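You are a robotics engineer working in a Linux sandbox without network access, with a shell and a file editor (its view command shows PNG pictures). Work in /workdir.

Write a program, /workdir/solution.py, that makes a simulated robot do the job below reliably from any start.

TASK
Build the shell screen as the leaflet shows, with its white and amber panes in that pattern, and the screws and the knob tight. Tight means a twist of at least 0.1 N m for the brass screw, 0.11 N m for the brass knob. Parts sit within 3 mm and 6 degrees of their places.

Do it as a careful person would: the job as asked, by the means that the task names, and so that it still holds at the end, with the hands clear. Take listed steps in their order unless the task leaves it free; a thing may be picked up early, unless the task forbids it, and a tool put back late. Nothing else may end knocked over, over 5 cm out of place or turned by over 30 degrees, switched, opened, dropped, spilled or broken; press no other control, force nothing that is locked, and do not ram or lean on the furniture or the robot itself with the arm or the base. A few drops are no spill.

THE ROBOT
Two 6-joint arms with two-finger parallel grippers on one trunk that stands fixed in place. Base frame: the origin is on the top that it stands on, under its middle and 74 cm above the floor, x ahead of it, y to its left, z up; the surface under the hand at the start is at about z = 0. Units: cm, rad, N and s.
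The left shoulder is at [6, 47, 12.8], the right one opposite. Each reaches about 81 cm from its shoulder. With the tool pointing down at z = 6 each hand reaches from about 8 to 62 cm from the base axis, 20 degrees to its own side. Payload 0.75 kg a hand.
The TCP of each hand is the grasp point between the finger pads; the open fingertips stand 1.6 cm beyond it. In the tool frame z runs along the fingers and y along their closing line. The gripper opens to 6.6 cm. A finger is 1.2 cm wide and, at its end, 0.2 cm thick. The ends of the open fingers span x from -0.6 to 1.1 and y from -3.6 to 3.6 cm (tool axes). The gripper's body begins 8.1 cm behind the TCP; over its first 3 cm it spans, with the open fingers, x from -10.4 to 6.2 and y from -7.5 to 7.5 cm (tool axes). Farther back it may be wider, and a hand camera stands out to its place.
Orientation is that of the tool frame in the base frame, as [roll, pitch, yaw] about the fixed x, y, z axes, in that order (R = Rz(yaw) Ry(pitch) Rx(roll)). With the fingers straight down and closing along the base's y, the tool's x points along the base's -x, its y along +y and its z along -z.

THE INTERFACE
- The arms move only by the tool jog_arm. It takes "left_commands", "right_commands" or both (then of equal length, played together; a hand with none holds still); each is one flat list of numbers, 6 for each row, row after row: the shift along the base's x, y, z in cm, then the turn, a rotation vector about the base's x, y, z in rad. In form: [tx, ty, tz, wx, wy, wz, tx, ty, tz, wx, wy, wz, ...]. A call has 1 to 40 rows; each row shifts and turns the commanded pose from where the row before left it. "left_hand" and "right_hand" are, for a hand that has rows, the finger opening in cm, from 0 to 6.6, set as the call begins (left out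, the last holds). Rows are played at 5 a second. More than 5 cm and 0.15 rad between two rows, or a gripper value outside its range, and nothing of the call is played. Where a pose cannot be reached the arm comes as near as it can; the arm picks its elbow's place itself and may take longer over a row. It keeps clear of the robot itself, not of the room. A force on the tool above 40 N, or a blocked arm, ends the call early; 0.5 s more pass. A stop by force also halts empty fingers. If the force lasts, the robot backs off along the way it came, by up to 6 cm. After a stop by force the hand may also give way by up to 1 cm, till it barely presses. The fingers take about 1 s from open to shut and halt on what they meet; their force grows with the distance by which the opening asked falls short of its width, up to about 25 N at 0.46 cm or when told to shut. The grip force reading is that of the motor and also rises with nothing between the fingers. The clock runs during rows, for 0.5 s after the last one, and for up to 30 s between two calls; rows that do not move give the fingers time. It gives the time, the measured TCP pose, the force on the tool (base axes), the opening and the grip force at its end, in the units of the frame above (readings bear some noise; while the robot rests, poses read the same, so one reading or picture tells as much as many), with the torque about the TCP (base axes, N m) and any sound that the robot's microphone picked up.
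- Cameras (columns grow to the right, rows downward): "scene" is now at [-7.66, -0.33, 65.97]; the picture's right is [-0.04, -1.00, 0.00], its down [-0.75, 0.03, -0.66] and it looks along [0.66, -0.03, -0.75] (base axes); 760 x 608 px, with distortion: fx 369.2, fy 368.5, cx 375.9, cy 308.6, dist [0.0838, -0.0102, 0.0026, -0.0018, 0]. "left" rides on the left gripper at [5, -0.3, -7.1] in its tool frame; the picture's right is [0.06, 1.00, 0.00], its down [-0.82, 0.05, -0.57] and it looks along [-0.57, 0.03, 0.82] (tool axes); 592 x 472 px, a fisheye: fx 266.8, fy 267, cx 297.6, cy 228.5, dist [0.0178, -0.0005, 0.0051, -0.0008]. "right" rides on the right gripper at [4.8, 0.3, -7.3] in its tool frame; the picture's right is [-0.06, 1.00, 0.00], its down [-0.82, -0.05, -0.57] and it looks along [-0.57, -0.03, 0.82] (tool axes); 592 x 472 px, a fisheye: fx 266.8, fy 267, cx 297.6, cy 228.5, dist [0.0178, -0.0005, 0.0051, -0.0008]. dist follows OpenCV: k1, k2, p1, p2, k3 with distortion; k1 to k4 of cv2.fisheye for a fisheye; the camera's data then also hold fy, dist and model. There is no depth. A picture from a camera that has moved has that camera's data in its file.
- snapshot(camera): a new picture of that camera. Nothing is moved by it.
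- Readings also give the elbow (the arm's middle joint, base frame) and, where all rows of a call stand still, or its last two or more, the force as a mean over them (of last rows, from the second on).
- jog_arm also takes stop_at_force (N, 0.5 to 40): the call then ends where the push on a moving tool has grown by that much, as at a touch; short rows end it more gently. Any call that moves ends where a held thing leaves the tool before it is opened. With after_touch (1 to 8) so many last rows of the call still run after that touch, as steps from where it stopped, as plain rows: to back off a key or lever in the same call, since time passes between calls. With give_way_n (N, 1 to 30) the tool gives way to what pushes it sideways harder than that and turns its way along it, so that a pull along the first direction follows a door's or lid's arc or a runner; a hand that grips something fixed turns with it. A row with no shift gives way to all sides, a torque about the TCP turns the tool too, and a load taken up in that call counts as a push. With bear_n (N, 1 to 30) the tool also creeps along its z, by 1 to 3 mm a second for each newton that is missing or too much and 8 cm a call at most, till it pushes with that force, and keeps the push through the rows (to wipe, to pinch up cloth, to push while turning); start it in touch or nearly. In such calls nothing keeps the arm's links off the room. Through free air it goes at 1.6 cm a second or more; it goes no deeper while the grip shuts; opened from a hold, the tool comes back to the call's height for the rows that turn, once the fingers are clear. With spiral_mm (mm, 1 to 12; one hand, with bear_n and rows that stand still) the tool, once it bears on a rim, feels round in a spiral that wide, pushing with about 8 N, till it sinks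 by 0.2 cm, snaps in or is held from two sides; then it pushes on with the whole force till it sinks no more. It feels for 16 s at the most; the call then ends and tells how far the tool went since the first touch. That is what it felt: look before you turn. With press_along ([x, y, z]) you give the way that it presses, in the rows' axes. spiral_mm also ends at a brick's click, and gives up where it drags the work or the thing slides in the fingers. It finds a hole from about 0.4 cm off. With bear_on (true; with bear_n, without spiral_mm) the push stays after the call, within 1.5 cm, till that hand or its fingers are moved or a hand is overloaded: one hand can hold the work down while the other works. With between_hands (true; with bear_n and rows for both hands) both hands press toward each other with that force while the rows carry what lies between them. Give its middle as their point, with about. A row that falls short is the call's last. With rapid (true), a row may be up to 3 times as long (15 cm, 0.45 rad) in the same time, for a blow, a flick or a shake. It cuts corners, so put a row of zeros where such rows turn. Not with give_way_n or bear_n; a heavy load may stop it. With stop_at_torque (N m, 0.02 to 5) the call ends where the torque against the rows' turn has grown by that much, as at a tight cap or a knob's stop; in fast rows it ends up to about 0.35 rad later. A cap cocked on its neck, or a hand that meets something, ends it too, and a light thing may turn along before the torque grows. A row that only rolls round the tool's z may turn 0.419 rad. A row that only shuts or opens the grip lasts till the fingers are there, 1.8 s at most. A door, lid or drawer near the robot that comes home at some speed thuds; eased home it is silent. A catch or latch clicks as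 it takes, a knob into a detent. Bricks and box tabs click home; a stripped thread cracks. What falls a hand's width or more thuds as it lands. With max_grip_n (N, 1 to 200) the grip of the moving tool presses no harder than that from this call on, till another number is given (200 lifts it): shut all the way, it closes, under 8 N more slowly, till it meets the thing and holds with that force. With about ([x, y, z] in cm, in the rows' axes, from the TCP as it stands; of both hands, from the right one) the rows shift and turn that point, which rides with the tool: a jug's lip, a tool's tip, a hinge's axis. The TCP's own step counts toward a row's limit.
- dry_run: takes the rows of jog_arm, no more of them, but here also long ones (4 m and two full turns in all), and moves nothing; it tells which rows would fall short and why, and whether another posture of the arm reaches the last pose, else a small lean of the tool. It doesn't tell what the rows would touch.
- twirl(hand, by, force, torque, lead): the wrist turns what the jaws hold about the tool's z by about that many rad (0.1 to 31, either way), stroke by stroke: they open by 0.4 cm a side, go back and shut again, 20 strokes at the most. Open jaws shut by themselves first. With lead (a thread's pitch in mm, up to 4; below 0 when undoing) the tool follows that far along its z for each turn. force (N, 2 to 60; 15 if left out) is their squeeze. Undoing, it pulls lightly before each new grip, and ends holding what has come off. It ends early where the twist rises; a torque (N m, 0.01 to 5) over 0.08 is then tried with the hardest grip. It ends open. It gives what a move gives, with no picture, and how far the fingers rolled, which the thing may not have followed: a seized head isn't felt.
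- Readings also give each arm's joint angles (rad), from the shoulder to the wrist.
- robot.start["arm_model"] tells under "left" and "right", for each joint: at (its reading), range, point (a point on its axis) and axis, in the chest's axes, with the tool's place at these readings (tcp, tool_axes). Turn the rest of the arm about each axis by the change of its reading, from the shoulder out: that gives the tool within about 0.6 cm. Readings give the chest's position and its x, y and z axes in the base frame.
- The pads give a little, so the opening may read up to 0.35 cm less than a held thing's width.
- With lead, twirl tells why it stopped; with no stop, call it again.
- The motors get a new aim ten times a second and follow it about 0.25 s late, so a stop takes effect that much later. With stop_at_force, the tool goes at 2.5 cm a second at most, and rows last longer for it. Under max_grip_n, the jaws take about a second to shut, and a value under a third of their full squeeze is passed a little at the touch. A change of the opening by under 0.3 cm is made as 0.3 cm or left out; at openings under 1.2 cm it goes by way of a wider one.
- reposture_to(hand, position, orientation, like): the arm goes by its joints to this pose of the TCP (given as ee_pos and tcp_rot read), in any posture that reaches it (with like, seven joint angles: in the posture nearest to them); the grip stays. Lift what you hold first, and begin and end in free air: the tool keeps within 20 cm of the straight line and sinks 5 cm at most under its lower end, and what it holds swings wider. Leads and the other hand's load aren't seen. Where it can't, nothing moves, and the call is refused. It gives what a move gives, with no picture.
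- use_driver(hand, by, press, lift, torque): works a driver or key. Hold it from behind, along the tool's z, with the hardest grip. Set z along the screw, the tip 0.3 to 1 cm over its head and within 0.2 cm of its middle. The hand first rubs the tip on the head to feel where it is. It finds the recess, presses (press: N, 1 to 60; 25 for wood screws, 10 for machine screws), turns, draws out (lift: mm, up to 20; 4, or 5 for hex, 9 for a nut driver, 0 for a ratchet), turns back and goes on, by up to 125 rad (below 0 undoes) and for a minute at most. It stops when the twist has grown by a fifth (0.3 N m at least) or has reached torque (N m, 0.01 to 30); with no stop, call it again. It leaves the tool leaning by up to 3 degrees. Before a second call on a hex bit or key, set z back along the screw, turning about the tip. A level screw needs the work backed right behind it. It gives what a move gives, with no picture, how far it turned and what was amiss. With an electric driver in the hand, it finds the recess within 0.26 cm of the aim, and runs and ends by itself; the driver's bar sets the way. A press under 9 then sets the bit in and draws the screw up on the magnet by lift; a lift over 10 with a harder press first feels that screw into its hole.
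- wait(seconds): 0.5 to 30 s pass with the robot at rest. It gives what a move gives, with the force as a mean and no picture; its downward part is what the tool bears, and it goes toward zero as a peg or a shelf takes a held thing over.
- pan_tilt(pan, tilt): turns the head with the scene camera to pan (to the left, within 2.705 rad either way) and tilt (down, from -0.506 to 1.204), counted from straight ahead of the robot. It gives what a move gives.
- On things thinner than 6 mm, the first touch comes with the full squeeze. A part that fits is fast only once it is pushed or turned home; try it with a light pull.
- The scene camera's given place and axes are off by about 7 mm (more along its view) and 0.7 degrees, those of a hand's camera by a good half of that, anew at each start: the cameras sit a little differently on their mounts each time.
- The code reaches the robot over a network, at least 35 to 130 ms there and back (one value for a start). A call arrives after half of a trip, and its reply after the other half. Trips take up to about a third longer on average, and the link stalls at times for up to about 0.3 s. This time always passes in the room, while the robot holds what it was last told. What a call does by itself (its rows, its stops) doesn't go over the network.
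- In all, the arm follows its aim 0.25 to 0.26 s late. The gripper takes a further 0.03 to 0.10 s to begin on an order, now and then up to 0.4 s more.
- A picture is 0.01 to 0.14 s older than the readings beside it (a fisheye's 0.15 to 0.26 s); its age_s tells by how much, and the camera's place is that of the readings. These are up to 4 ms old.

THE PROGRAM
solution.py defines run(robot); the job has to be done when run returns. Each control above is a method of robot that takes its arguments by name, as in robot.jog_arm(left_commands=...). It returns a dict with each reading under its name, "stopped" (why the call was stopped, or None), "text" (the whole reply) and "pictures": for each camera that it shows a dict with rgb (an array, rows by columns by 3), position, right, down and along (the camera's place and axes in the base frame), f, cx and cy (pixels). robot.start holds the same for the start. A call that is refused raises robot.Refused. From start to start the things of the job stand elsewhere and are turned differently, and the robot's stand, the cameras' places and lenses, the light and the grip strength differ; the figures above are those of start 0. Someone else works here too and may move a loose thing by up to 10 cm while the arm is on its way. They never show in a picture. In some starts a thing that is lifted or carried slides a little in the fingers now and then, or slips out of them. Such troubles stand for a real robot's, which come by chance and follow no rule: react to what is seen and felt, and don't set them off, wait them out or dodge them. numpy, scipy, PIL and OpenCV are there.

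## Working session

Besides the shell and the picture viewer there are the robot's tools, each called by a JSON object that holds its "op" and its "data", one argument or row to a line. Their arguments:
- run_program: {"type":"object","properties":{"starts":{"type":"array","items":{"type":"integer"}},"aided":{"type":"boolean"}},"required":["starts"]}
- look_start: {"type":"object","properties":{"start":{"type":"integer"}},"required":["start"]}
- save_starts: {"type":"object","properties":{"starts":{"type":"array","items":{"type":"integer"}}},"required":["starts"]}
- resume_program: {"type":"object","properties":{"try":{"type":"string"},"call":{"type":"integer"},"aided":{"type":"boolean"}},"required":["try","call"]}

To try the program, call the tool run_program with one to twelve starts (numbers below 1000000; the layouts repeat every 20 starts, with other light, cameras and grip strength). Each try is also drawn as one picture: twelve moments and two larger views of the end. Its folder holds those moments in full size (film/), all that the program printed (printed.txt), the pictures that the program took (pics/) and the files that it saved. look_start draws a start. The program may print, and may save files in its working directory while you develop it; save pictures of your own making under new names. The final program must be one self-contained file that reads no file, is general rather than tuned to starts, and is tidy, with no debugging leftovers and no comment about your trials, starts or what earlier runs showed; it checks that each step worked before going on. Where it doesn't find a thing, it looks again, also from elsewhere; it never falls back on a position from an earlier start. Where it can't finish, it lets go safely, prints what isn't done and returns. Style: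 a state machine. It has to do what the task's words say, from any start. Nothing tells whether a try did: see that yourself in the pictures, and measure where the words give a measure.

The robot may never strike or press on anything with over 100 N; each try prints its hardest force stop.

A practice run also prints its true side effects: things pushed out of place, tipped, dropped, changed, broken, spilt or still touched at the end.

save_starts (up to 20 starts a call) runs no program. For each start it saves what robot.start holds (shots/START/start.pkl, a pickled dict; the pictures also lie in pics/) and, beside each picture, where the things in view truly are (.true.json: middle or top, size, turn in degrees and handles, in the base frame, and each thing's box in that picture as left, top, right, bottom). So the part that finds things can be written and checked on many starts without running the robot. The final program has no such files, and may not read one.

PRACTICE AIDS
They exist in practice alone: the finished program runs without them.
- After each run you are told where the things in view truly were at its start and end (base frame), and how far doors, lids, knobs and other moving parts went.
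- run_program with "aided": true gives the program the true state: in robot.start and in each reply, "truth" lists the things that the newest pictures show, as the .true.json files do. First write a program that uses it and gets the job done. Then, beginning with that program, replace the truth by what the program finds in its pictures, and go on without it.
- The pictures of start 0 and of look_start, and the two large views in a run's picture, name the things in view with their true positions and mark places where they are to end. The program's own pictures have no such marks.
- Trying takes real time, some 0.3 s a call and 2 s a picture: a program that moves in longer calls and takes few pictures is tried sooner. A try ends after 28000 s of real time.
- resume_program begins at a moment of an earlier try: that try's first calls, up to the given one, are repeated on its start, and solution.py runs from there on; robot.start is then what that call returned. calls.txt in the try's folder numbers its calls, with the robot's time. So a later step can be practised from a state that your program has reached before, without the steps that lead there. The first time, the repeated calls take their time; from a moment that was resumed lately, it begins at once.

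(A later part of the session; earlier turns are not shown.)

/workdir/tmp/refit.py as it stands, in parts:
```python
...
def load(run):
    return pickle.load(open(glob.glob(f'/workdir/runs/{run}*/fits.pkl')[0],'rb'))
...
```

```bash
cd /workdir; grep -n "^==" runs/040_start22/printed.txt | sed -n 1,80p; sed -n 350,372p runs/040_start22/calls.txt | cut -c1-400
```

```text
1:== #0 t=0 CALIBRATE step 0 post frame (0.00,0.00,0.00|0.0,0.0,0.0)
29:== #28 t=62 PARK step 0 post frame (35.10,3.42,-0.00|-0.0,-0.0,24.7)
53:== #51 t=117 FIND step 0 post frame (22.78,2.97,0.00|0.0,0.0,17.1)
71:== #54 t=125 GRASP step 0 post frame (22.78,2.97,0.00|0.0,0.0,17.1)
96:== #62 t=139 CARRY step 0 post frame (22.78,2.97,0.00|0.0,0.0,17.1)
106:== #67 t=153 INSERT step 0 post frame (22.81,2.97,0.00|0.0,-0.0,17.1)
125:== #80 t=173 CHECK step 0 post frame (22.79,2.98,0.00|0.0,-0.0,17.0)
130:== #83 t=180 PARK step 1 post frame (22.73,3.04,0.00|0.0,-0.0,17.1)
131:== #83 t=180 FIND step 1 post frame (22.73,3.04,0.00|0.0,-0.0,17.1)
149:== #86 t=190 GRASP step 1 post frame (22.73,3.04,0.00|0.0,-0.0,17.1)
173:== #93 t=203 CARRY step 1 post frame (22.73,3.04,0.00|0.0,-0.0,17.1)
183:== #98 t=214 INSERT step 1 post frame (22.73,3.02,0.00|0.0,-0.0,17.0)
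202:== #114 t=239 CHECK step 1 post frame (22.71,3.01,-0.00|0.0,-0.0,16.9)
207:== #117 t=246 PARK step 2 white pane frame (22.73,3.08,-0.00|0.0,-0.0,16.9)
208:== #117 t=246 FIND step 2 white pane frame (22.73,3.08,-0.00|0.0,-0.0,16.9)
212:== #120 t=252 GRASP step 2 white pane frame (22.73,3.08,-0.00|0.0,-0.0,16.9)
222:== #127 t=264 CARRY step 2 white pane frame (22.73,3.08,-0.00|0.0,-0.0,16.9)
231:== #131 t=275 INSERT step 2 white pane frame (22.75,3.05,0.00|0.0,-0.0,17.0)
250:== #146 t=301 CHECK step 2 white pane frame (22.76,3.03,0.01|0.0,-0.0,17.1)
255:== #149 t=308 PARK step 3 amber pane frame (22.67,3.09,0.01|0.0,-0.0,17.1)
256:== #149 t=308 FIND step 3 amber pane frame (22.67,3.09,0.01|0.0,-0.0,17.1)
260:== #152 t=315 GRASP step 3 amber pane frame (22.67,3.09,0.01|0.0,-0.0,17.1)
271:== #160 t=328 CARRY step 3 amber pane frame (22.67,3.09,0.01|0.0,-0.0,17.1)
280:== #164 t=340 INSERT step 3 amber pane frame (22.64,3.10,0.00|0.0,-0.0,17.0)
314:== #181 t=364 CHECK step 3 amber pane frame (22.67,3.06,0.00|0.0,-0.0,17.0)
319:== #184 t=371 PARK step 4 white pane frame (22.62,2.97,0.00|0.0,-0.0,16.9)
320:== #184 t=371 FIND step 4 white pane frame (22.62,2.97,0.00|0.0,-0.0,16.9)
324:== #187 t=378 GRASP step 4 white pane frame (22.62,2.97,0.00|0.0,-0.0,16.9)
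336:== #196 t=392 CARRY step 4 white pane frame (22.62,2.97,0.00|0.0,-0.0,16.9)
345:== #200 t=403 INSERT step 4 white pane frame (22.60,3.00,0.00|0.0,0.0,17.1)
410:== #234 t=448 CHECK step 4 white pane frame (22.64,2.96,0.00|0.0,0.0,17.1)
416:== #238 t=460 PARK step 5 cross bar frame (22.63,2.93,0.00|0.0,0.0,17.0)
428:== #249 t=488 FIND step 5 cross bar frame (22.75,-2.59,0.01|-0.0,-0.0,-11.9)
431:== #252 t=494 GRASP step 5 cross bar frame (22.75,-2.59,0.01|-0.0,-0.0,-11.9)
440:== #259 t=505 CARRY step 5 cross bar frame (22.75,-2.59,0.01|-0.0,-0.0,-11.9)
449:== #263 t=517 INSERT step 5 cross bar frame (22.76,-2.69,0.01|-0.0,-0.0,-12.0)
468:== #281 t=546 CHECK step 5 cross bar frame (22.79,-2.69,0.01|-0.0,0.0,-12.0)
473:== #284 t=553 PARK step 6 cross bar frame (22.78,-2.62,0.01|-0.0,0.0,-12.0)
474:== #284 t=553 FIND step 6 cross bar frame (22.78,-2.62,0.01|-0.0,0.0,-12.0)
477:== #287 t=558 GRASP step 6 cross bar frame (22.78,-2.62,0.01|-0.0,0.0,-12.0)
486:== #294 t=570 CARRY step 6 cross bar frame (22.78,-2.62,0.01|-0.0,0.0,-12.0)
495:== #298 t=579 INSERT step 6 cross bar frame (22.75,-2.67,0.01|-0.0,0.0,-12.1)
514:== #312 t=602 CHECK step 6 cross bar frame (22.72,-2.69,0.01|-0.0,0.0,-12.1)
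519:== #315 t=608 PARK step 7 cross bar frame (22.69,-2.65,0.01|-0.1,0.0,-12.1)
520:== #315 t=608 FIND step 7 cross bar frame (22.69,-2.65,0.01|-0.1,0.0,-12.1)
523:== #318 t=614 GRASP step 7 cross bar frame (22.69,-2.65,0.01|-0.1,0.0,-12.1)
532:== #325 t=626 CARRY step 7 cross bar frame (22.69,-2.65,0.01|-0.1,0.0,-12.1)
541:== #329 t=635 INSERT step 7 cross bar frame (22.65,-2.71,0.01|-0.0,0.0,-12.0)
560:== #339 t=652 CHECK step 7 cross bar frame (22.64,-2.75,0.01|-0.1,0.0,-12.0)
566:== #343 t=664 PARK step 8 amber pane frame (22.62,-2.72,0.01|-0.1,0.0,-11.9)
578:== #354 t=691 FIND step 8 amber pane frame (22.67,2.68,-0.01|-0.0,-0.0,16.2)
582:== #357 t=698 GRASP step 8 amber pane frame (22.67,2.68,-0.01|-0.0,-0.0,16.2)
592:== #364 t=709 CARRY step 8 amber pane frame (22.67,2.68,-0.01|-0.0,-0.0,16.2)
597:== #366 t=721 RECOVER step 8 amber pane frame (22.67,2.68,-0.01|-0.0,-0.0,16.2)
603:== #372 t=736 PARK step 8 amber pane frame (22.83,2.77,-0.00|0.0,-0.0,16.4)
604:== #372 t=736 FIND step 8 amber pane frame (22.83,2.77,-0.00|0.0,-0.0,16.4)
608:== #375 t=743 GRASP step 8 amber pane frame (22.83,2.77,-0.00|0.0,-0.0,16.4)
618:== #382 t=755 CARRY step 8 amber pane frame (22.83,2.77,-0.00|0.0,-0.0,16.4)
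627:== #387 t=769 INSERT step 8 amber pane frame (22.87,2.85,-0.01|0.0,0.0,16.2)
646:== #399 t=789 CHECK step 8 amber pane frame (22.89,2.86,-0.00|0.1,0.0,16.2)
650:== #401 t=793 PARK step 9 white pane frame (22.89,2.86,-0.01|0.1,0.0,16.2)
651:== #401 t=793 FIND step 9 white pane frame (22.89,2.86,-0.01|0.1,0.0,16.2)
655:== #404 t=800 GRASP step 9 white pane frame (22.89,2.86,-0.01|0.1,0.0,16.2)
665:== #411 t=812 CARRY step 9 white pane frame (22.89,2.86,-0.01|0.1,0.0,16.2)
674:== #415 t=822 INSERT step 9 white pane frame (22.85,2.89,-0.01|0.1,0.0,16.2)
693:== #431 t=848 CHECK step 9 white pane frame (22.86,2.83,-0.01|0.1,0.0,16.2)
697:== #433 t=852 PARK step 10 amber pane frame (22.86,2.84,-0.01|0.1,0.0,16.2)
698:== #433 t=852 FIND step 10 amber pane frame (22.86,2.84,-0.01|0.1,0.0,16.2)
750:== #452 t=907 RECOVER step 10 amber pane frame (22.86,2.84,-0.01|0.1,0.0,16.2)
755:== #457 t=922 PARK step 10 amber pane frame (22.86,2.80,-0.00|0.0,0.0,16.3)
756:== #457 t=922 FIND step 10 amber pane frame (22.86,2.80,-0.00|0.0,0.0,16.3)
808:== #476 t=976 RECOVER step 10 amber pane frame (22.86,2.80,-0.00|0.0,0.0,16.3)
812:== #480 t=986 PARK step 10 amber pane frame (22.85,2.80,-0.00|0.0,-0.0,16.3)
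813:== #480 t=986 FIND step 10 amber pane frame (22.85,2.80,-0.00|0.0,-0.0,16.3)
860:== #495 t=1031 RECOVER step 10 amber pane frame (22.85,2.80,-0.00|0.0,-0.0,16.3)
864:== #499 t=1040 PARK step 10 amber pane frame (22.85,2.80,-0.00|0.0,0.0,16.3)
865:== #499 t=1040 FIND step 10 amber pane frame (22.85,2.80,-0.00|0.0,0.0,16.3)
917:== #518 t=1095 RECOVER step 10 amber pane frame (22.85,2.80,-0.00|0.0,0.0,16.3)
921:== #522 t=1105 PARK step 10 amber pane frame (22.86,2.80,0.00|0.0,0.0,16.3)
922:== #522 t=1105 FIND step 10 amber pane frame (22.86,2.80,0.00|0.0,0.0,16.3)
350 681.3 s jog_arm
351 683.7 s jog_arm
352 685.7 s jog_arm
353 685.8 s snapshot
354 691.4 s jog_arm
355 691.5 s snapshot
356 698.2 s jog_arm
357 698.3 s snapshot
358 700.3 s jog_arm
359 700.4 s snapshot
360 702.6 s jog_arm
361 704.4 s jog_arm
362 706.6 s jog_arm
363 709.2 s jog_arm
364 709.3 s snapshot
365 713.6 s jog_arm
366 720.9 s jog_arm
367 722.9 s jog_arm
368 725.5 s jog_arm
369 729.5 s jog_arm
370 731.5 s jog_arm
371 736.4 s jog_arm
372 736.4 s snapshot
```

```bash
cd /workdir; sed -n 578,604p runs/040_start22/printed.txt | cut -c1-420; echo; grep -n -B12 -A25 "left the tool" runs/040_start31/printed.txt | cut -c1-330 | head -90
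```

```text
== #354 t=691 FIND step 8 amber pane frame (22.67,2.68,-0.01|-0.0,-0.0,16.2)
   #356 left -> (44.29,31.52,12.81|0.1,-0.0,-99.9) err [0.24 0.02 -0.04|0.2 -0.3 0.2] F [1.8, -1.5, 0.6] w 3.28 
   #357 fit ON_RACK score 0.98 at (34.42,33.47,0.53|0.1,0.2,-10.1) moved [-0.10 -0.15 0.13|0.2 0.3 -0.3] sd [0.01 0.01 0.03|0.3 0.2 0.1]
   #357 fit 1 score 0.96 at (44.25,31.71,0.49|0.2,-0.1,80.0) moved [-0.01 0.02 0.00|-0.1 -0.0 0.0] sd [0.08 0.06 0.04|0.5 0.6 0.3]
== #357 t=698 GRASP step 8 amber pane frame (22.67,2.68,-0.01|-0.0,-0.0,16.2)
   #358 left -> (44.18,31.36,9.89|0.0,-0.0,-100.0) err [0.00 -0.00 0.06|-0.1 -0.3 -0.0] F [0.9, 0.4, -0.3] w 2.29 
   #359 fit ON_RACK score 0.97 at (34.42,33.49,0.54|0.2,0.3,-10.1) moved [-0.00 0.02 0.01|0.1 0.0 -0.0] sd [0.01 0.01 0.02|0.3 0.1 0.1]
   #359 fit 1 score 0.90 at (44.26,31.78,0.49|0.1,-0.2,80.1) moved [0.05 0.01 0.00|-0.1 -0.1 0.2] sd [0.07 0.05 0.04|0.5 0.5 0.2]
   #360 left -> (44.20,31.43,7.69|0.0,-0.0,-99.9) err [0.13 -0.08 -0.07|0.0 -0.0 -0.0] F [-0.5, -1.2, -0.6] w 2.29 
   #361 left -> (44.20,31.43,6.89|0.0,-0.0,-99.9) err [0.08 -0.03 -0.09|0.1 -0.1 0.0] F [0.3, -0.2, -1.4] w 2.29 
   #362 grip (0,) w 0.12 force 32.9
   #363 left -> (44.25,31.42,10.83|0.0,0.1,-99.9) err [0.03 -0.01 -0.17|-0.0 0.2 -0.1] F [6.1, -2.2, -0.1] w 0.12 
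   #364 fit 1 score 0.89 at (44.25,31.71,4.36|-0.2,0.1,-99.8) moved [-0.07 0.00 0.01|0.1 0.3 0.1] sd [0.06 0.04 0.08|0.4 0.6 0.2]
   #364 find_held held (-0.41,0.00,-6.30|0.1,0.1,0.1) 
== #364 t=709 CARRY step 8 amber pane frame (22.67,2.68,-0.01|-0.0,-0.0,16.2)
   #365 right -> (20.67,-14.56,22.80|-0.0,-37.2,106.2) err [-0.10 -0.05 -0.03|-0.0 -0.6 0.0] F [-1.7, -2.2, -4.2] w 6.58 
   #366 jog_arm STOP stopped in row 30 (left hand): the held thing left the tool; the commanded pose is now the measured one heard: thud
   #366 left -> (16.58,0.91,24.69|-0.1,-0.1,16.1) err [3.66 4.60 0.79|-0.8 -0.1 -18.4] F [-1.7, 6.6, -4.6] w 0.0 
CARRY: the left arm was stopped: stopped in row 30 (left hand): the held thing left the tool; the commanded pose is now the measured one
== #366 t=721 RECOVER step 8 amber pane frame (22.67,2.68,-0.01|-0.0,-0.0,16.2)
   #367 grip (0,) w 0.0 force 25.6
   #368 grip (1.5,) w 1.51 force 0.1
   #369 left -> (22.00,31.00,26.00|0.0,-0.0,-34.4) err [0.08 -0.21 -0.24|0.4 -0.4 -0.1] F [-0.3, 0.0, -2.8] w 1.51 
   #370 grip (6.6,) w 6.58 force 0.0
   #371 right -> (22.00,-31.00,26.00|0.0,-0.0,34.4) err [0.06 0.07 -0.31|0.3 0.4 -0.2] F [0.0, 1.0, -1.9] w 6.58 
== #372 t=736 PARK step 8 amber pane frame (22.83,2.77,-0.00|0.0,-0.0,16.4)
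== #372 t=736 FIND step 8 amber pane frame (22.83,2.77,-0.00|0.0,-0.0,16.4)

699-   #448 fit 4 score 0.99 at (33.12,-26.41,0.59|0.0,-0.2,-2.8) moved [-0.11 0.16 0.19|0.0 -0.1 -0.1] sd [0.04 0.01 0.05|0.4 0.2 0.1]
700-== #448 t=861 GRASP step 11 top rail frame (23.38,-2.88,0.00|0.0,0.0,-16.0)
701-   #449 right -> (33.47,-26.43,5.64|-0.0,-0.0,-2.8) err [0.14 0.11 -0.02|0.2 -0.1 -0.1] F [0.8, 0.6, -1.3] w 4.48 
702-   #450 fit 4 score 0.98 at (33.16,-26.40,0.59|0.0,0.1,-2.7) moved [0.04 0.01 0.00|0.0 0.1 0.0] sd [0.03 0.01 0.03|0.4 0.1 0.0]
703-   #451 right -> (33.51,-26.42,3.44|-0.0,-0.0,-2.7) err [0.09 0.10 -0.02|0.3 -0.2 -0.0] F [0.5, -0.5, -0.1] w 4.48 
704-   #452 right -> (33.51,-26.42,2.64|-0.0,-0.0,-2.7) err [-0.03 -0.02 -0.09|-0.0 0.0 -0.0] F [0.4, -0.2, -0.8] w 4.48 
705-   #453 grip (0,) w 2.46 force 19.9
706-   #454 right -> (33.49,-26.42,6.59|-0.0,0.0,-2.9) err [0.00 -0.04 -0.08|0.1 -0.0 0.2] F [1.4, 1.1, -1.9] w 2.46 
707-   #455 fit RAIL score 0.96 at (33.16,-26.50,4.50|0.1,0.1,-2.6) moved [0.04 -0.01 -0.04|0.1 -0.0 0.0] sd [0.02 0.02 0.02|0.6 0.1 0.0]
708-   #455 find_held held (-0.28,-0.01,-1.99|0.1,-0.0,0.0) 
709-== #455 t=872 CARRY step 11 top rail frame (23.38,-2.88,0.00|0.0,0.0,-16.0)
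710-   #456 left -> (27.80,12.48,22.82|-0.0,-37.2,-106.0) err [0.00 -0.10 -0.08|0.2 -0.7 -0.2] F [2.2, -3.1, 0.9] w 6.59 
711:   #457 jog_arm STOP stopped in row 4 (right hand): the held thing left the tool; the commanded pose is now the measured one 
712-   #457 right -> (23.66,-2.97,20.40|-0.0,0.1,-16.1) err [9.71 -23.55 -6.06|-0.1 0.2 13.4] F [3.3, 0.7, 2.4] w 0.0 
713:CARRY: the right arm was stopped: stopped in row 4 (right hand): the held thing left the tool; the commanded pose is now the measured one
714-== #457 t=878 RECOVER step 11 top rail frame (23.38,-2.88,0.00|0.0,0.0,-16.0)
715-   #458 grip (6.6,) w 6.59 force 0.1
716-   #459 left -> (22.00,31.00,26.00|0.0,-0.0,-34.4) err [-0.04 -0.14 -0.40|-0.3 0.3 0.2] F [-0.5, -1.6, -2.0] w 6.59 
717-   #460 grip (0,) w 0.0 force 15.9
718-   #461 grip (1.5,) w 1.51 force 0.0
719-   #462 right -> (22.00,-31.00,26.00|0.0,-0.0,34.4) err [-0.07 -0.03 -0.13|-0.3 -0.1 -0.1] F [1.7, 0.9, 2.3] w 1.51 
720-== #463 t=893 PARK step 11 top rail frame (23.52,-2.99,-0.00|-0.0,0.0,-16.5)
721-== #463 t=893 FIND step 11 top rail frame (23.52,-2.99,-0.00|-0.0,0.0,-16.5)
722-   #465 right -> (33.42,-26.72,8.45|-0.0,-0.1,-2.7) err [0.18 -0.08 -0.12|-0.0 0.2 -0.2] F [0.0, -1.2, -2.3] w 5.51 
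723-   #466 fit 4 score 0.98 at (33.05,-26.56,0.57|0.0,0.1,-2.7) moved [-0.04 0.15 0.17|0.0 0.2 -0.0] sd [0.03 0.01 0.05|0.4 0.2 0.1]
724-== #466 t=899 GRASP step 11 top rail frame (23.52,-2.99,-0.00|-0.0,0.0,-16.5)
725-   #467 right -> (33.40,-26.57,5.62|-0.0,-0.0,-2.7) err [0.08 0.18 -0.04|-0.2 0.0 0.1] F [2.7, 1.8, -0.2] w 4.51 
726-   #468 fit 4 score 0.99 at (33.02,-26.55,0.57|0.0,0.1,-2.6) moved [-0.03 0.00 0.00|0.0 0.1 0.0] sd [0.03 0.01 0.03|0.4 0.1 0.0]
727-   #469 right -> (33.37,-26.57,3.42|-0.0,-0.0,-2.6) err [0.02 0.09 -0.06|-0.2 0.0 0.1] F [-1.8, 0.1, -2.6] w 4.51 
728-   #470 right -> (33.37,-26.57,2.62|-0.0,-0.0,-2.6) err [0.03 0.01 -0.03|0.1 -0.1 0.1] F [1.7, 0.6, -1.8] w 4.51 
729-   #471 grip (0,) w 2.46 force 19.8
730-   #472 right -> (33.37,-26.60,6.63|-0.2,0.0,-2.5) err [-0.03 -0.07 -0.01|-0.2 0.4 0.2] F [3.3, 3.2, -0.3] w 2.46 
731-   #473 fit RAIL score 0.98 at (33.07,-26.70,4.56|-0.3,0.2,-2.4) moved [0.10 -0.01 -0.02|0.1 -0.2 -0.1] sd [0.02 0.02 0.02|0.6 0.1 0.0]
732-   #473 find_held held (-0.28,-0.01,-2.05|0.1,-0.1,-0.1) 
733-== #473 t=910 CARRY step 11 top rail frame (23.52,-2.99,-0.00|-0.0,0.0,-16.5)
734-   #474 left -> (28.08,12.36,22.80|-0.0,-37.3,-106.5) err [-0.11 0.07 -0.23|0.4 -0.2 -0.2] F [-1.8, 1.9, -2.8] w 6.59 
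735-   #475 right -> (23.80,-3.06,20.45|-0.1,0.1,-16.4) err [-0.11 -0.20 0.28|0.5 0.1 -0.1] F [-2.1, -3.5, -2.7] w 2.46 
736-   #476 fit 33 score 0.90 at (23.54,-2.93,0.00|0.0,-0.0,-16.5) moved [0.00 0.06 0.00|0.1 -0.0 0.0] sd [0.13 0.02 0.05|0.1 0.2 0.1]
737-   #477 fit 33 score 0.84 at (23.52,-3.07,0.01|-0.1,0.1,-16.2) moved [0.01 -0.11 0.01|-0.1 0.1 0.3] sd [0.01 0.02 0.02|0.1 0.1 0.1]
738-   #476 fit RAIL score 0.91 at (23.40,-3.22,18.32|0.5,0.5,-16.6) moved [-0.00 0.01 -0.33|0.2 0.2 -0.0] sd [0.02 0.02 0.02|0.6 0.1 0.0]
```

View /workdir/runs/040_start22/film.png

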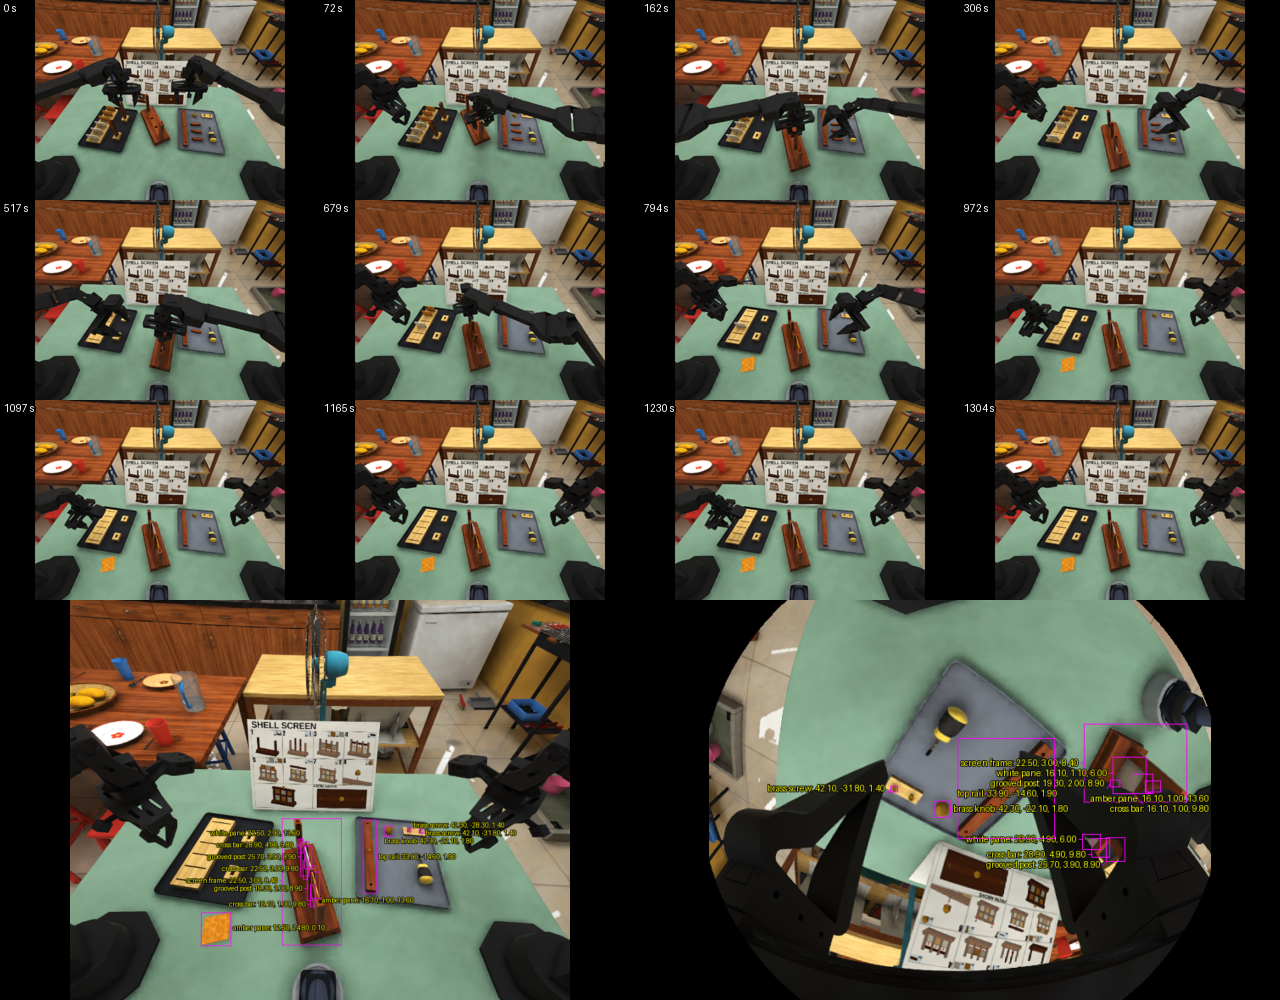

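```bash
cd /workdir; for d in runs/03[3-9]* runs/040*; do echo "$d calls=$(wc -l < $d/calls.txt) $(grep -E 'left the tool|thud' $d/printed.txt | grep -v '^[A-Z]' | cut -c1-110 | tr '\n' ';')"; done; grep -l "left the tool" runs/*/printed.txt
```

```text
runs/033_start1 calls=343 
runs/033_start2 calls=354 
runs/033_start4 calls=189 
runs/033_start6 calls=160 
runs/034_start4 calls=597    #520 jog_arm   heard: thud;
runs/034_start6 calls=720 
runs/034_start8 calls=589 
runs/034_start9 calls=486 
runs/035_start1 calls=873 
runs/035_start3 calls=984    #983 jog_arm   heard: thud;
runs/035_start5 calls=739 
runs/035_start7 calls=988 
runs/036_start1 calls=58 
runs/036_start3 calls=59 
runs/036_start7 calls=50 
runs/037_start3 calls=941 
runs/038_start3 calls=998    #997 jog_arm   heard: thud;
runs/039_start3 calls=955 
runs/040_start22 calls=594    #366 jog_arm STOP stopped in row 30 (left hand): the held thing left the tool; the commanded pose is now th;
runs/040_start24 calls=902 
runs/040_start26 calls=791 
runs/040_start30 calls=874 
runs/040_start31 calls=865    #457 jog_arm STOP stopped in row 4 (right hand): the held thing left the tool; the commanded pose is now th;
runs/040_start32 calls=896 
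runs/030_start0/printed.txt
runs/040_start22/printed.txt
runs/040_start31/printed.txt
```

```bash
cd /workdir; cat shots/0/pics/*scene*.true.json | python3 -c "
import json,sys
t=json.load(sys.stdin)
for x in (t if isinstance(t,list) else t.get('things',t)): print(json.dumps(x)[:260])
"; for r in 22 24 26 30 31 32; do echo "-- $r"; grep -E "find_held" runs/040_start$r/printed.txt | awk '{print $1,$4}' | tr '\n' ' ' | cut -c1-100; echo; done
```

```text
{"name": "screen frame", "centre": [34.3, 2.7, 8.4], "size": [25.0, 10.0, 16.8], "yaw": -4.0, "tilt": 0, "foot_top_z": [0.0, 16.8], "box": [324, 269, 381, 421]}
{"name": "white pane", "centre": [24.2, 33.4, 3.4], "size": [6.0, 0.2, 6.0], "yaw": -100.0, "tilt": 0, "foot_top_z": [0.4, 6.4], "box": [160, 397, 203, 415]}
{"name": "amber pane", "centre": [36.1, 31.3, 3.4], "size": [6.0, 0.2, 6.0], "yaw": -100.0, "tilt": 0, "foot_top_z": [0.4, 6.4], "box": [194, 342, 229, 359]}
{"name": "white pane", "centre": [28.2, 32.7, 3.4], "size": [6.0, 0.2, 6.0], "yaw": -100.0, "tilt": 0, "foot_top_z": [0.4, 6.4], "box": [172, 377, 213, 395]}
{"name": "amber pane", "centre": [40.0, 30.6, 3.4], "size": [6.0, 0.2, 6.0], "yaw": -100.0, "tilt": 0, "foot_top_z": [0.4, 6.4], "box": [203, 326, 238, 343]}
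{"name": "white pane", "centre": [32.1, 32.0, 3.4], "size": [6.0, 0.2, 6.0], "yaw": -100.0, "tilt": 0, "foot_top_z": [0.4, 6.4], "box": [184, 359, 223, 376]}
{"name": "amber pane", "centre": [43.9, 29.9, 3.4], "size": [6.0, 0.2, 6.0], "yaw": -100.0, "tilt": 0, "foot_top_z": [0.4, 6.4], "box": [212, 311, 246, 329]}
{"name": "grooved post", "centre": [26.2, 21.9, 8.3], "size": [1.5, 1.6, 15.7], "yaw": -100.0, "tilt": 0, "foot_top_z": [0.5, 16.2], "box": [225, 351, 259, 402]}
{"name": "grooved post", "centre": [38.0, 19.8, 8.3], "size": [1.5, 1.6, 15.7], "yaw": -100.0, "tilt": 0, "foot_top_z": [0.5, 16.2], "box": [253, 298, 279, 349]}
{"name": "cross bar", "centre": [35.1, -28.7, 1.2], "size": [6.0, 1.2, 1.6], "yaw": -94.0, "tilt": 0, "foot_top_z": [0.4, 2.0], "box": [490, 349, 520, 359]}
{"name": "cross bar", "centre": [30.3, -28.1, 1.2], "size": [6.0, 1.2, 1.6], "yaw": -103.0, "tilt": 0, "foot_top_z": [0.4, 2.0], "box": [492, 367, 525, 380]}
{"name": "cross bar", "centre": [25.6, -27.4, 1.2], "size": [6.0, 1.2, 1.6], "yaw": -96.0, "tilt": 0, "foot_top_z": [0.4, 2.0], "box": [495, 389, 529, 400]}
{"name": "top rail", "centre": [34.0, -21.7, 1.9], "size": [24.1, 2.5, 2.9], "yaw": -8.0, "tilt": 0, "foot_top_z": [0.4, 3.3], "box": [462, 312, 485, 416]}
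{"name": "brass screw", "centre": [41.7, -35.8, 1.4], "size": [1.1, 1.1, 2.0], "yaw": -98.0, "tilt": 0, "foot_top_z": [0.4, 2.4], "box": [528, 323, 533, 329]}
{"name": "brass screw", "centre": [41.3, -39.3, 1.4], "size": [1.1, 1.1, 2.0], "yaw": -98.0, "tilt": 0, "foot_top_z": [0.4, 2.4], "box": [544, 324, 550, 330]}
{"name": "brass knob", "centre": [42.0, -29.6, 1.8], "size": [2.6, 2.6, 2.8], "yaw": -98.0, "tilt": 0, "foot_top_z": [0.4, 3.2], "box": [493, 321, 507, 334]}
-- 22
#62 (-0.52,-0.00,-14.66|-0.0,0.3,0.1) #67 (-0.47,-0.08,-14.70|-0.3,0.1,0.1) #74 (-0.50,-0.01,-14.69|

-- 24
#63 (-0.19,-0.02,-14.75|-0.1,-0.5,0.0) #68 (-0.18,-0.14,-14.79|-0.6,-0.3,0.1) #76 (-0.17,-0.02,-14.7

-- 26
#58 (-0.30,-0.06,-14.63|-0.3,-0.0,0.1) #63 (-0.24,-0.07,-14.69|-0.3,-0.1,0.1) #70 (-0.26,-0.07,-14.6

-- 30
#58 (-0.28,-0.06,-14.71|-0.3,0.2,-0.1) #63 (-0.25,-0.06,-14.74|-0.2,0.1,-0.0) #66 (-0.22,-0.06,-14.7

-- 31
#59 (-0.40,-0.06,-14.70|-0.2,0.3,0.0) #64 (-0.20,0.01,-14.72|0.1,-0.4,0.1) #72 (-0.17,0.03,-14.73|0.

-- 32
#62 (-0.16,-0.01,-14.86|-0.0,-0.6,-0.1) #67 (-0.12,-0.01,-14.91|-0.0,-0.6,-0.1) #71 (-0.10,-0.01,-14
```

```bash
cd /workdir; sed -n 1012,1040p runs/040_start30/printed.txt | cut -c1-200; echo ......; sed -n 1010,1050p runs/040_start32/printed.txt | cut -c1-200
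```

```text
   #669 right -> (33.78,-6.62,22.78|0.0,-0.0,-17.3) err [-0.02 0.07 0.06|-0.1 -0.2 0.7] F [4.5, 6.8, 4.5] w 2.6 
   #670 fit 34 score 0.88 at (23.55,-3.44,-0.00|0.1,0.1,-18.0) moved [-0.03 -0.02 -0.01|0.0 0.1 -0.7] sd [0.03 0.01 0.03|0.0 0.1 0.1]
   #670 fit SCREW score 0.94 at (33.64,-6.75,16.04|-0.1,-0.1,-18.0) moved [-0.02 0.03 -0.24|-0.1 -0.1 0.0] sd [0.08 0.03 0.20|0.5 1.1 0.6]
   #671 right -> (22.00,-31.00,26.00|0.0,-0.0,34.4) err [0.06 -0.03 0.20|0.3 -0.6 0.6] F [1.4, 2.8, 2.7] w 2.6 
== #671 t=1350 PARK step 14 screwdriver frame (23.59,-3.50,0.01|0.0,-0.0,-18.0)
== #671 t=1350 FIND step 14 screwdriver frame (23.59,-3.50,0.01|0.0,-0.0,-18.0)
   #673 right -> (27.91,-36.49,8.30|-0.0,-0.1,170.7) err [0.12 0.10 0.08|0.6 -0.7 0.2] F [4.1, 0.9, 2.6] w 6.32 
   #674 fit 5 score 0.77 at (27.93,-36.52,0.11|0.0,0.6,-5.3) moved [0.13 -0.03 -0.31|0.0 0.5 4.0] sd [0.02 0.02 0.04|0.4 0.3 0.2]
   #674 fit 5 score 0.33 at (28.22,-36.51,0.17|-0.0,0.0,173.4) moved [-0.41 -0.03 -0.24|0.0 0.1 2.7] sd [0.03 0.02 0.07|0.4 0.3 0.6]
== #674 t=1361 GRASP step 14 screwdriver frame (23.59,-3.50,0.01|0.0,-0.0,-18.0)
   #675 right -> (28.03,-36.53,4.99|0.0,-0.0,174.7) err [0.09 0.04 -0.02|0.2 -0.3 0.2] F [1.5, 1.8, 0.0] w 5.3 
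   #676 fit 5 score 0.55 at (27.83,-36.52,0.13|-0.1,0.8,-5.5) moved [-0.10 -0.01 0.02|-0.1 0.8 -0.2] sd [0.01 0.02 0.02|0.4 0.3 0.2]
   #676 fit 5 score 0.25 at (28.17,-36.58,0.15|0.0,-0.7,174.1) moved [-0.24 0.04 0.04|0.0 -0.7 -0.6] sd [0.03 0.02 0.05|0.4 0.3 0.4]
GRASP: the screwdriver is gone
== #676 t=1363 RECOVER step 14 screwdriver frame (23.59,-3.50,0.01|0.0,-0.0,-18.0)
   #677 grip (6.6,) w 6.6 force 0.1
   #678 grip (6.6,) w 6.6 force 0.1
   #679 right -> (22.00,-31.00,26.00|0.0,-0.0,34.4) err [-0.08 -0.19 -0.04|0.5 -0.3 0.3] F [1.3, 0.0, 0.2] w 6.6 
== #680 t=1376 PARK step 14 screwdriver frame (23.64,-3.56,-0.00|0.0,0.0,-18.1)
== #680 t=1376 FIND step 14 screwdriver frame (23.64,-3.56,-0.00|0.0,0.0,-18.1)
   #682 right -> (27.96,-36.56,8.30|-0.0,-0.1,170.9) err [0.14 0.03 -0.08|0.1 -0.5 -0.1] F [3.4, 1.7, 0.1] w 6.29 
   #683 fit 5 score 0.68 at (27.89,-36.52,0.17|-0.0,0.8,-5.8) moved [0.03 0.03 -0.24|-0.1 0.7 3.2] sd [0.02 0.02 0.04|0.4 0.3 0.2]
   #683 fit 5 score 0.33 at (28.17,-36.55,0.15|-0.0,-0.1,173.5) moved [-0.30 -0.04 -0.27|0.0 -0.0 2.5] sd [0.03 0.02 0.07|0.4 0.3 0.6]
== #683 t=1386 GRASP step 14 screwdriver frame (23.64,-3.56,-0.00|0.0,0.0,-18.1)
   #684 right -> (27.99,-36.53,5.05|0.0,-0.0,174.2) err [0.11 0.05 -0.01|0.3 -0.5 0.1] F [2.0, 1.0, 1.8] w 5.3 
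   #685 fit 5 score 0.62 at (27.89,-36.49,0.15|-0.1,1.0,-5.5) moved [-0.01 0.03 -0.03|-0.1 1.0 0.3] sd [0.01 0.02 0.02|0.4 0.3 0.2]
   #685 fit 5 score 0.29 at (28.25,-36.53,0.23|0.0,-0.6,173.8) moved [-0.36 -0.03 0.05|0.0 -0.6 -0.4] sd [0.03 0.02 0.05|0.4 0.3 0.4]
   #686 right -> (27.99,-36.50,2.83|0.0,-0.0,174.5) err [0.11 0.05 -0.04|0.0 -0.0 -0.2] F [4.7, 2.7, 0.1] w 5.3 
   #687 right -> (27.99,-36.50,2.03|0.0,-0.0,174.5) err [0.06 0.01 0.05|0.0 -0.3 0.1] F [-1.2, -1.9, -1.5] w 5.3 
......
   #692 fit 34 score 0.87 at (23.25,-3.37,-0.02|-0.1,0.2,-14.4) moved [0.08 -0.12 -0.02|-0.0 0.1 -0.7] sd [0.03 0.01 0.03|0.0 0.1 0.1]
   #692 fit SCREW score 0.80 at (33.49,-6.04,16.16|0.2,-0.1,-14.4) moved [-0.05 -0.06 -0.09|0.2 -0.2 0.0] sd [0.08 0.03 0.19|0.5 1.1 0.6]
   #693 right -> (22.00,-31.00,26.00|0.0,-0.0,34.4) err [-0.09 -0.15 -0.06|0.1 -0.5 0.2] F [0.8, -1.0, -1.0] w 2.63 
== #693 t=1447 PARK step 14 screwdriver frame (23.27,-3.38,-0.00|-0.1,0.1,-14.4)
== #693 t=1447 FIND step 14 screwdriver frame (23.27,-3.38,-0.00|-0.1,0.1,-14.4)
   #695 right -> (24.69,-38.30,8.28|-0.0,-0.1,165.8) err [0.30 0.22 0.24|0.5 -0.6 -0.1] F [2.2, 2.0, 1.8] w 6.33 
   #696 fit 5 score 0.72 at (24.93,-38.00,0.25|-0.0,0.7,-12.3) moved [0.26 0.35 -0.15|-0.1 0.6 1.9] sd [0.02 0.02 0.04|0.4 0.3 0.2]
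   #696 fit 5 score 0.33 at (25.19,-38.07,0.25|0.0,-0.2,167.0) moved [-0.53 -0.35 -0.15|0.0 -0.0 1.2] sd [0.03 0.02 0.06|0.4 0.3 0.6]
== #696 t=1457 GRASP step 14 screwdriver frame (23.27,-3.38,-0.00|-0.1,0.1,-14.4)
   #697 right -> (25.02,-38.02,5.13|0.0,-0.0,167.7) err [0.10 0.15 -0.10|0.1 -0.5 0.1] F [0.0, 0.5, -1.6] w 5.33 
   #698 fit 5 score 0.56 at (24.87,-38.03,0.23|-0.0,0.6,-12.2) moved [-0.05 -0.04 -0.02|-0.0 0.6 0.1] sd [0.01 0.02 0.02|0.4 0.3 0.2]
   #698 fit 5 score 0.25 at (25.20,-38.14,0.27|-0.0,-0.4,167.3) moved [-0.30 0.08 0.02|-0.0 -0.4 -0.4] sd [0.03 0.02 0.06|0.4 0.3 0.5]
GRASP: the screwdriver is gone
== #698 t=1459 RECOVER step 14 screwdriver frame (23.27,-3.38,-0.00|-0.1,0.1,-14.4)
   #699 grip (6.6,) w 6.59 force 0.1
   #700 grip (6.6,) w 6.59 force 0.0
   #701 right -> (22.00,-31.00,26.00|0.0,-0.0,34.4) err [-0.18 -0.08 -0.11|0.4 -0.3 0.1] F [-0.9, 0.4, -0.8] w 6.59 
== #702 t=1472 PARK step 14 screwdriver frame (23.41,-3.53,0.00|-0.0,0.0,-14.8)
== #702 t=1472 FIND step 14 screwdriver frame (23.41,-3.53,0.00|-0.0,0.0,-14.8)
   #704 right -> (24.70,-38.24,8.28|-0.0,-0.1,165.6) err [0.15 0.02 0.26|0.1 -0.5 0.2] F [0.7, 1.2, 1.2] w 6.29 
   #705 fit 5 score 0.76 at (24.95,-38.06,0.31|-0.0,0.6,-12.2) moved [0.30 0.24 -0.09|-0.1 0.5 2.3] sd [0.02 0.02 0.04|0.4 0.3 0.2]
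   #705 fit 5 score 0.33 at (25.18,-38.09,0.23|0.0,-0.1,167.1) moved [-0.54 -0.26 -0.17|0.0 0.1 1.5] sd [0.03 0.02 0.07|0.4 0.3 0.6]
== #705 t=1482 GRASP step 14 screwdriver frame (23.41,-3.53,0.00|-0.0,0.0,-14.8)
   #706 right -> (25.04,-38.08,5.19|0.0,-0.0,167.8) err [0.14 0.12 -0.09|0.2 -0.2 0.1] F [3.5, 2.0, 1.8] w 5.29 
   #707 fit 5 score 0.58 at (24.88,-38.04,0.30|-0.1,0.9,-11.8) moved [-0.07 -0.00 -0.01|-0.1 0.9 0.3] sd [0.01 0.02 0.02|0.4 0.3 0.2]
   #707 fit 5 score 0.27 at (25.23,-38.13,0.31|0.0,-0.7,167.3) moved [-0.29 0.01 0.00|0.0 -0.7 -0.5] sd [0.03 0.02 0.05|0.4 0.3 0.4]
GRASP: the screwdriver is gone
== #707 t=1485 RECOVER step 14 screwdriver frame (23.41,-3.53,0.00|-0.0,0.0,-14.8)
   #708 grip (6.6,) w 6.59 force 0.0
   #709 grip (6.6,) w 6.59 force 0.1
   #710 right -> (22.00,-31.00,26.00|0.0,-0.0,34.4) err [-0.30 -0.05 -0.20|0.6 -0.3 -0.3] F [0.0, 1.1, 0.7] w 6.59 
== #711 t=1498 PARK step 14 screwdriver frame (23.41,-3.54,0.00|-0.0,0.0,-14.8)
== #711 t=1498 FIND step 14 screwdriver frame (23.41,-3.54,0.00|-0.0,0.0,-14.8)
   #713 right -> (24.71,-38.24,8.28|-0.0,-0.1,165.9) err [0.02 -0.15 0.18|0.1 -0.4 0.0] F [0.8, 0.4, 1.2] w 6.29 
   #714 fit 5 score 0.73 at (24.93,-38.04,0.35|-0.0,0.5,-12.2) moved [0.27 0.25 -0.06|-0.0 0.4 1.9] sd [0.02 0.02 0.04|0.4 0.3 0.2]
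   #714 fit 5 score 0.32 at (25.14,-38.07,0.26|-0.0,-0.2,167.0) moved [-0.49 -0.27 -0.14|0.0 -0.1 1.1] sd [0.03 0.03 0.07|0.4 0.3 0.6]
== #714 t=1508 GRASP step 14 screwdriver frame (23.41,-3.54,0.00|-0.0,0.0,-14.8)
   #715 right -> (25.03,-38.06,5.23|0.0,-0.0,167.8) err [-0.01 -0.08 -0.04|0.2 -0.4 -0.1] F [-0.6, -0.4, 1.3] w 5.29 
   #716 fit 5 score 0.67 at (24.93,-38.06,0.39|-0.1,0.9,-11.8) moved [0.01 -0.02 0.05|-0.1 0.9 0.4] sd [0.02 0.01 0.02|0.4 0.3 0.1]
   #716 fit 5 score 0.29 at (25.24,-38.14,0.42|-0.0,-0.8,167.4) moved [-0.33 0.03 0.08|-0.0 -0.8 -0.4] sd [0.03 0.02 0.04|0.4 0.3 0.4]
   #717 right -> (25.03,-38.08,3.07|0.0,-0.0,168.2) err [0.06 0.08 -0.06|0.1 0.0 -0.4] F [-0.2, 0.3, 1.5] w 5.29 
```

```bash
cd /workdir; sed -n 955,980p runs/040_start24/printed.txt | cut -c1-220; echo ......; sed -n 1283,1310p runs/040_start24/printed.txt | cut -c1-220
```

```text
   #605 dip 1.13 (32.88,-4.10,20.18|-1.2,0.7,-10.7) F [-5.5, -7.7, -6.2]
   #606 fit 34 score 0.89 at (22.50,-2.37,0.03|-0.1,0.0,-10.5) moved [0.05 -0.02 0.04|0.0 0.1 -0.0] sd [0.03 0.01 0.03|0.0 0.1 0.1]
   #607 fit 34 score 0.88 at (22.48,-2.34,-0.02|-0.1,-0.0,-10.5) moved [-0.04 0.01 -0.01|-0.0 0.0 -0.0] sd [0.01 0.01 0.02|0.1 0.1 0.1]
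   #606 fit SCREW score 0.92 at (32.89,-4.18,17.21|-1.6,-1.8,-10.5) moved [0.04 0.01 0.00|0.0 -0.1 -0.0] sd [0.06 0.04 0.03|0.9 1.6 0.6]
   #607 fit SCREW score 0.00 at (32.89,-4.18,17.21|-1.6,-1.8,-10.5) moved [0.00 0.00 0.00|-0.0 -0.0 0.0] sd [0.07 0.05 0.09|0.9 1.6 0.6]
   #607 find_held held (0.05,-0.03,-2.94|-0.4,-2.4,0.0) 
   #607 sight_both foot -0.02 0.05 -0.61 rot [-1.5  -1.76 -0.14] held [-0.05 -0.03  2.94] []
   #608 right -> (32.85,-4.19,19.30|-0.1,-0.0,-10.4) err [0.11 0.07 0.33|0.5 -0.2 0.1] F [9.7, 14.0, 12.1] w 0.94 T
== #608 t=1249 FASTEN step 13 screw frame (22.50,-2.35,-0.01|-0.1,-0.0,-10.4)
   #609 left -> (22.00,31.00,26.00|0.0,-0.0,-34.4) err [-0.06 0.03 0.22|-0.5 -0.4 0.5] F [0.9, -0.1, 1.6] w 6.58 
   #610 roll (2.85, 0.2) {} -> False at 2.84 Tz -0.004 (32.97,-4.13,19.60|0.2,0.8,-102.3) w 0.94 
   #611 grip (2.58,) w 2.54 force 0.1
   #612 roll (-2.85, 0.4) {} -> False at -2.85 Tz -0.051 (32.94,-4.14,19.56|0.0,0.8,-136.3) w 2.54 []
   #613 fit 34 score 0.42 at (22.63,-2.16,-0.02|-0.0,-0.1,-10.9) moved [0.10 0.21 -0.01|0.0 -0.1 -0.4] sd [0.03 0.02 0.03|0.1 0.1 0.1]
FASTEN: the frame is not where it was
== #613 t=1263 RECOVER step 13 screw frame (22.50,-2.35,-0.01|-0.1,-0.0,-10.4)
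   #614 grip (6.6,) w 6.58 force 0.1
   #615 grip (4.04,) w 4.05 force 0.0
   #616 right -> (22.00,-31.00,26.00|0.0,-0.0,34.4) err [0.01 -0.05 0.12|-0.0 -0.0 0.1] F [3.8, 2.5, 3.6] w 4.05 
== #617 t=1276 PARK step 13 screw frame (22.67,-1.66,0.00|0.0,-0.0,-13.3)
== #617 t=1276 FASTEN step 13 screw frame (22.67,-1.66,0.00|0.0,-0.0,-13.3)
   #618 right -> (33.06,-4.11,21.27|0.0,-0.0,-13.3) err [-0.01 0.10 -0.03|0.3 0.3 -0.1] F [-2.2, -4.5, -2.9] w 2.54 
   #619 roll (-2.85, 0.4) {} -> False at -2.85 Tz -0.050 (33.05,-4.01,20.50|-0.2,-0.2,-136.2) w 2.54 []
   #620 fit 34 score 0.80 at (22.67,-1.76,-0.00|-0.0,-0.0,-13.2) moved [0.02 -0.10 -0.00|-0.0 -0.0 0.1] sd [0.03 0.01 0.03|0.1 0.1 0.1]
   #621 right -> (32.88,-4.21,19.82|0.0,-0.0,-136.2) err [0.06 0.02 -0.03|0.4 -0.3 -0.0] F [-1.8, -3.3, -2.5] w 2.54 
   #622 grip (0,) w 0.94 force 32.5
......
   #825 grip (4.0600000000000005,) w 4.06 force 0.0
   #826 dip -0.40 (22.88,-2.18,21.01|0.1,0.6,-91.2) F [1.7, 4.4, 0.0]
   #827 roll (-2.85, 0.4) {} -> False at -2.84 Tz -0.038 (22.89,-2.17,21.06|-0.2,0.7,-124.8) w 4.06 []
   #828 fit 34 score 0.82 at (22.90,-2.23,-0.00|-0.0,-0.1,-16.4) moved [-0.05 -0.26 0.00|-0.0 -0.0 -1.6] sd [0.01 0.01 0.01|0.0 0.1 0.0]
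   #829 right -> (22.80,-2.29,20.38|0.0,-0.0,-124.8) err [-0.05 -0.07 -0.14|-0.0 0.1 0.2] F [5.1, 12.3, 2.8] w 4.06 
   #830 right -> (22.80,-2.29,20.38|0.0,-0.0,-124.8) err [-0.02 -0.09 -0.09|-0.1 0.1 -0.2] F [1.8, 6.6, 1.3] w 4.06 
   #831 right -> (22.80,-2.29,20.38|0.0,-0.0,-124.8) err [-0.01 -0.05 -0.05|0.0 0.0 0.1] F [1.2, 2.7, -1.5] w 4.06 
   #832 grip (0,) w 2.5 force 32.2
   #833 dip 0.60 (22.72,-2.28,20.36|-0.2,-0.2,-124.4) F [-6.0, -11.0, -3.5]
   #834 roll (2.85, 0.2) {'stop_at_torque': 0.14} -> False at 2.84 Tz 0.049 (22.86,-2.41,20.33|0.0,-0.5,-90.7) w 2.48 
   #835 grip (4.0600000000000005,) w 4.08 force 0.0
   #836 dip -0.40 (22.82,-2.33,20.60|0.1,0.1,-91.2) F [0.2, 2.3, -0.6]
   #837 roll (-2.85, 0.4) {} -> False at -2.85 Tz -0.027 (22.84,-2.32,20.69|-0.0,0.2,-124.7) w 4.08 []
   #838 fit 34 score 0.20 at (22.99,-2.28,-0.02|-0.1,-0.1,-16.5) moved [0.13 -0.02 -0.01|-0.0 -0.1 -0.1] sd [0.02 0.02 0.02|0.1 0.1 0.1]
FASTEN: the frame is not where it was
== #838 t=1804 RECOVER step 17 knob frame (22.87,-2.22,-0.01|-0.0,-0.0,-16.4)
   #839 grip (6.6,) w 6.58 force 0.0
   #840 grip (5.58,) w 5.58 force 0.0
   #842 right -> (22.00,-31.00,26.00|0.0,-0.0,34.4) err [0.05 -0.16 0.48|0.2 -0.3 -0.2] F [2.0, 1.0, 2.4] w 5.58 
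== #843 t=1819 PARK step 17 knob frame (22.80,-2.65,0.00|-0.0,-0.0,-20.6)
== #843 t=1819 FASTEN step 17 knob frame (22.80,-2.65,0.00|-0.0,-0.0,-20.6)
   #844 right -> (22.89,-2.68,21.93|-0.0,-0.0,-20.6) err [0.05 -0.04 0.56|0.7 -0.1 0.1] F [-1.0, -0.8, -2.0] w 4.08 
   #845 roll (-2.85, 0.4) {} -> False at -2.85 Tz -0.012 (22.93,-2.64,22.04|-0.4,0.6,-125.0) w 4.08 []
   #846 fit 34 score 0.81 at (22.80,-2.61,0.01|-0.0,-0.0,-20.3) moved [-0.02 0.03 0.01|-0.0 -0.0 0.2] sd [0.01 0.01 0.02|0.0 0.1 0.0]
   #847 right -> (22.74,-2.68,20.48|0.0,-0.0,-124.9) err [0.07 0.08 -0.24|0.2 0.1 -0.0] F [0.6, 0.8, -2.1] w 4.08 
   #848 right -> (22.74,-2.68,20.48|0.0,-0.0,-124.9) err [-0.02 0.02 -0.19|0.0 0.2 0.2] F [2.5, 4.6, 1.2] w 4.08 
   #849 right -> (22.74,-2.68,20.48|0.0,-0.0,-124.9) err [-0.02 0.01 -0.14|0.1 0.2 0.2] F [-1.7, -3.9, -4.9] w 4.08 
   #850 right -> (22.74,-2.68,20.48|0.0,-0.0,-124.9) err [0.08 -0.00 -0.05|0.0 -0.1 0.2] F [0.3, 1.0, -2.7] w 4.08 
```

```bash
cd /workdir; cp -r src tmp/src_ctx13; python3 tmp/fv.py 040_start30 676 --both -z 3 -c 2 --crop 200,130,400,340
```

```text
(no output)
```

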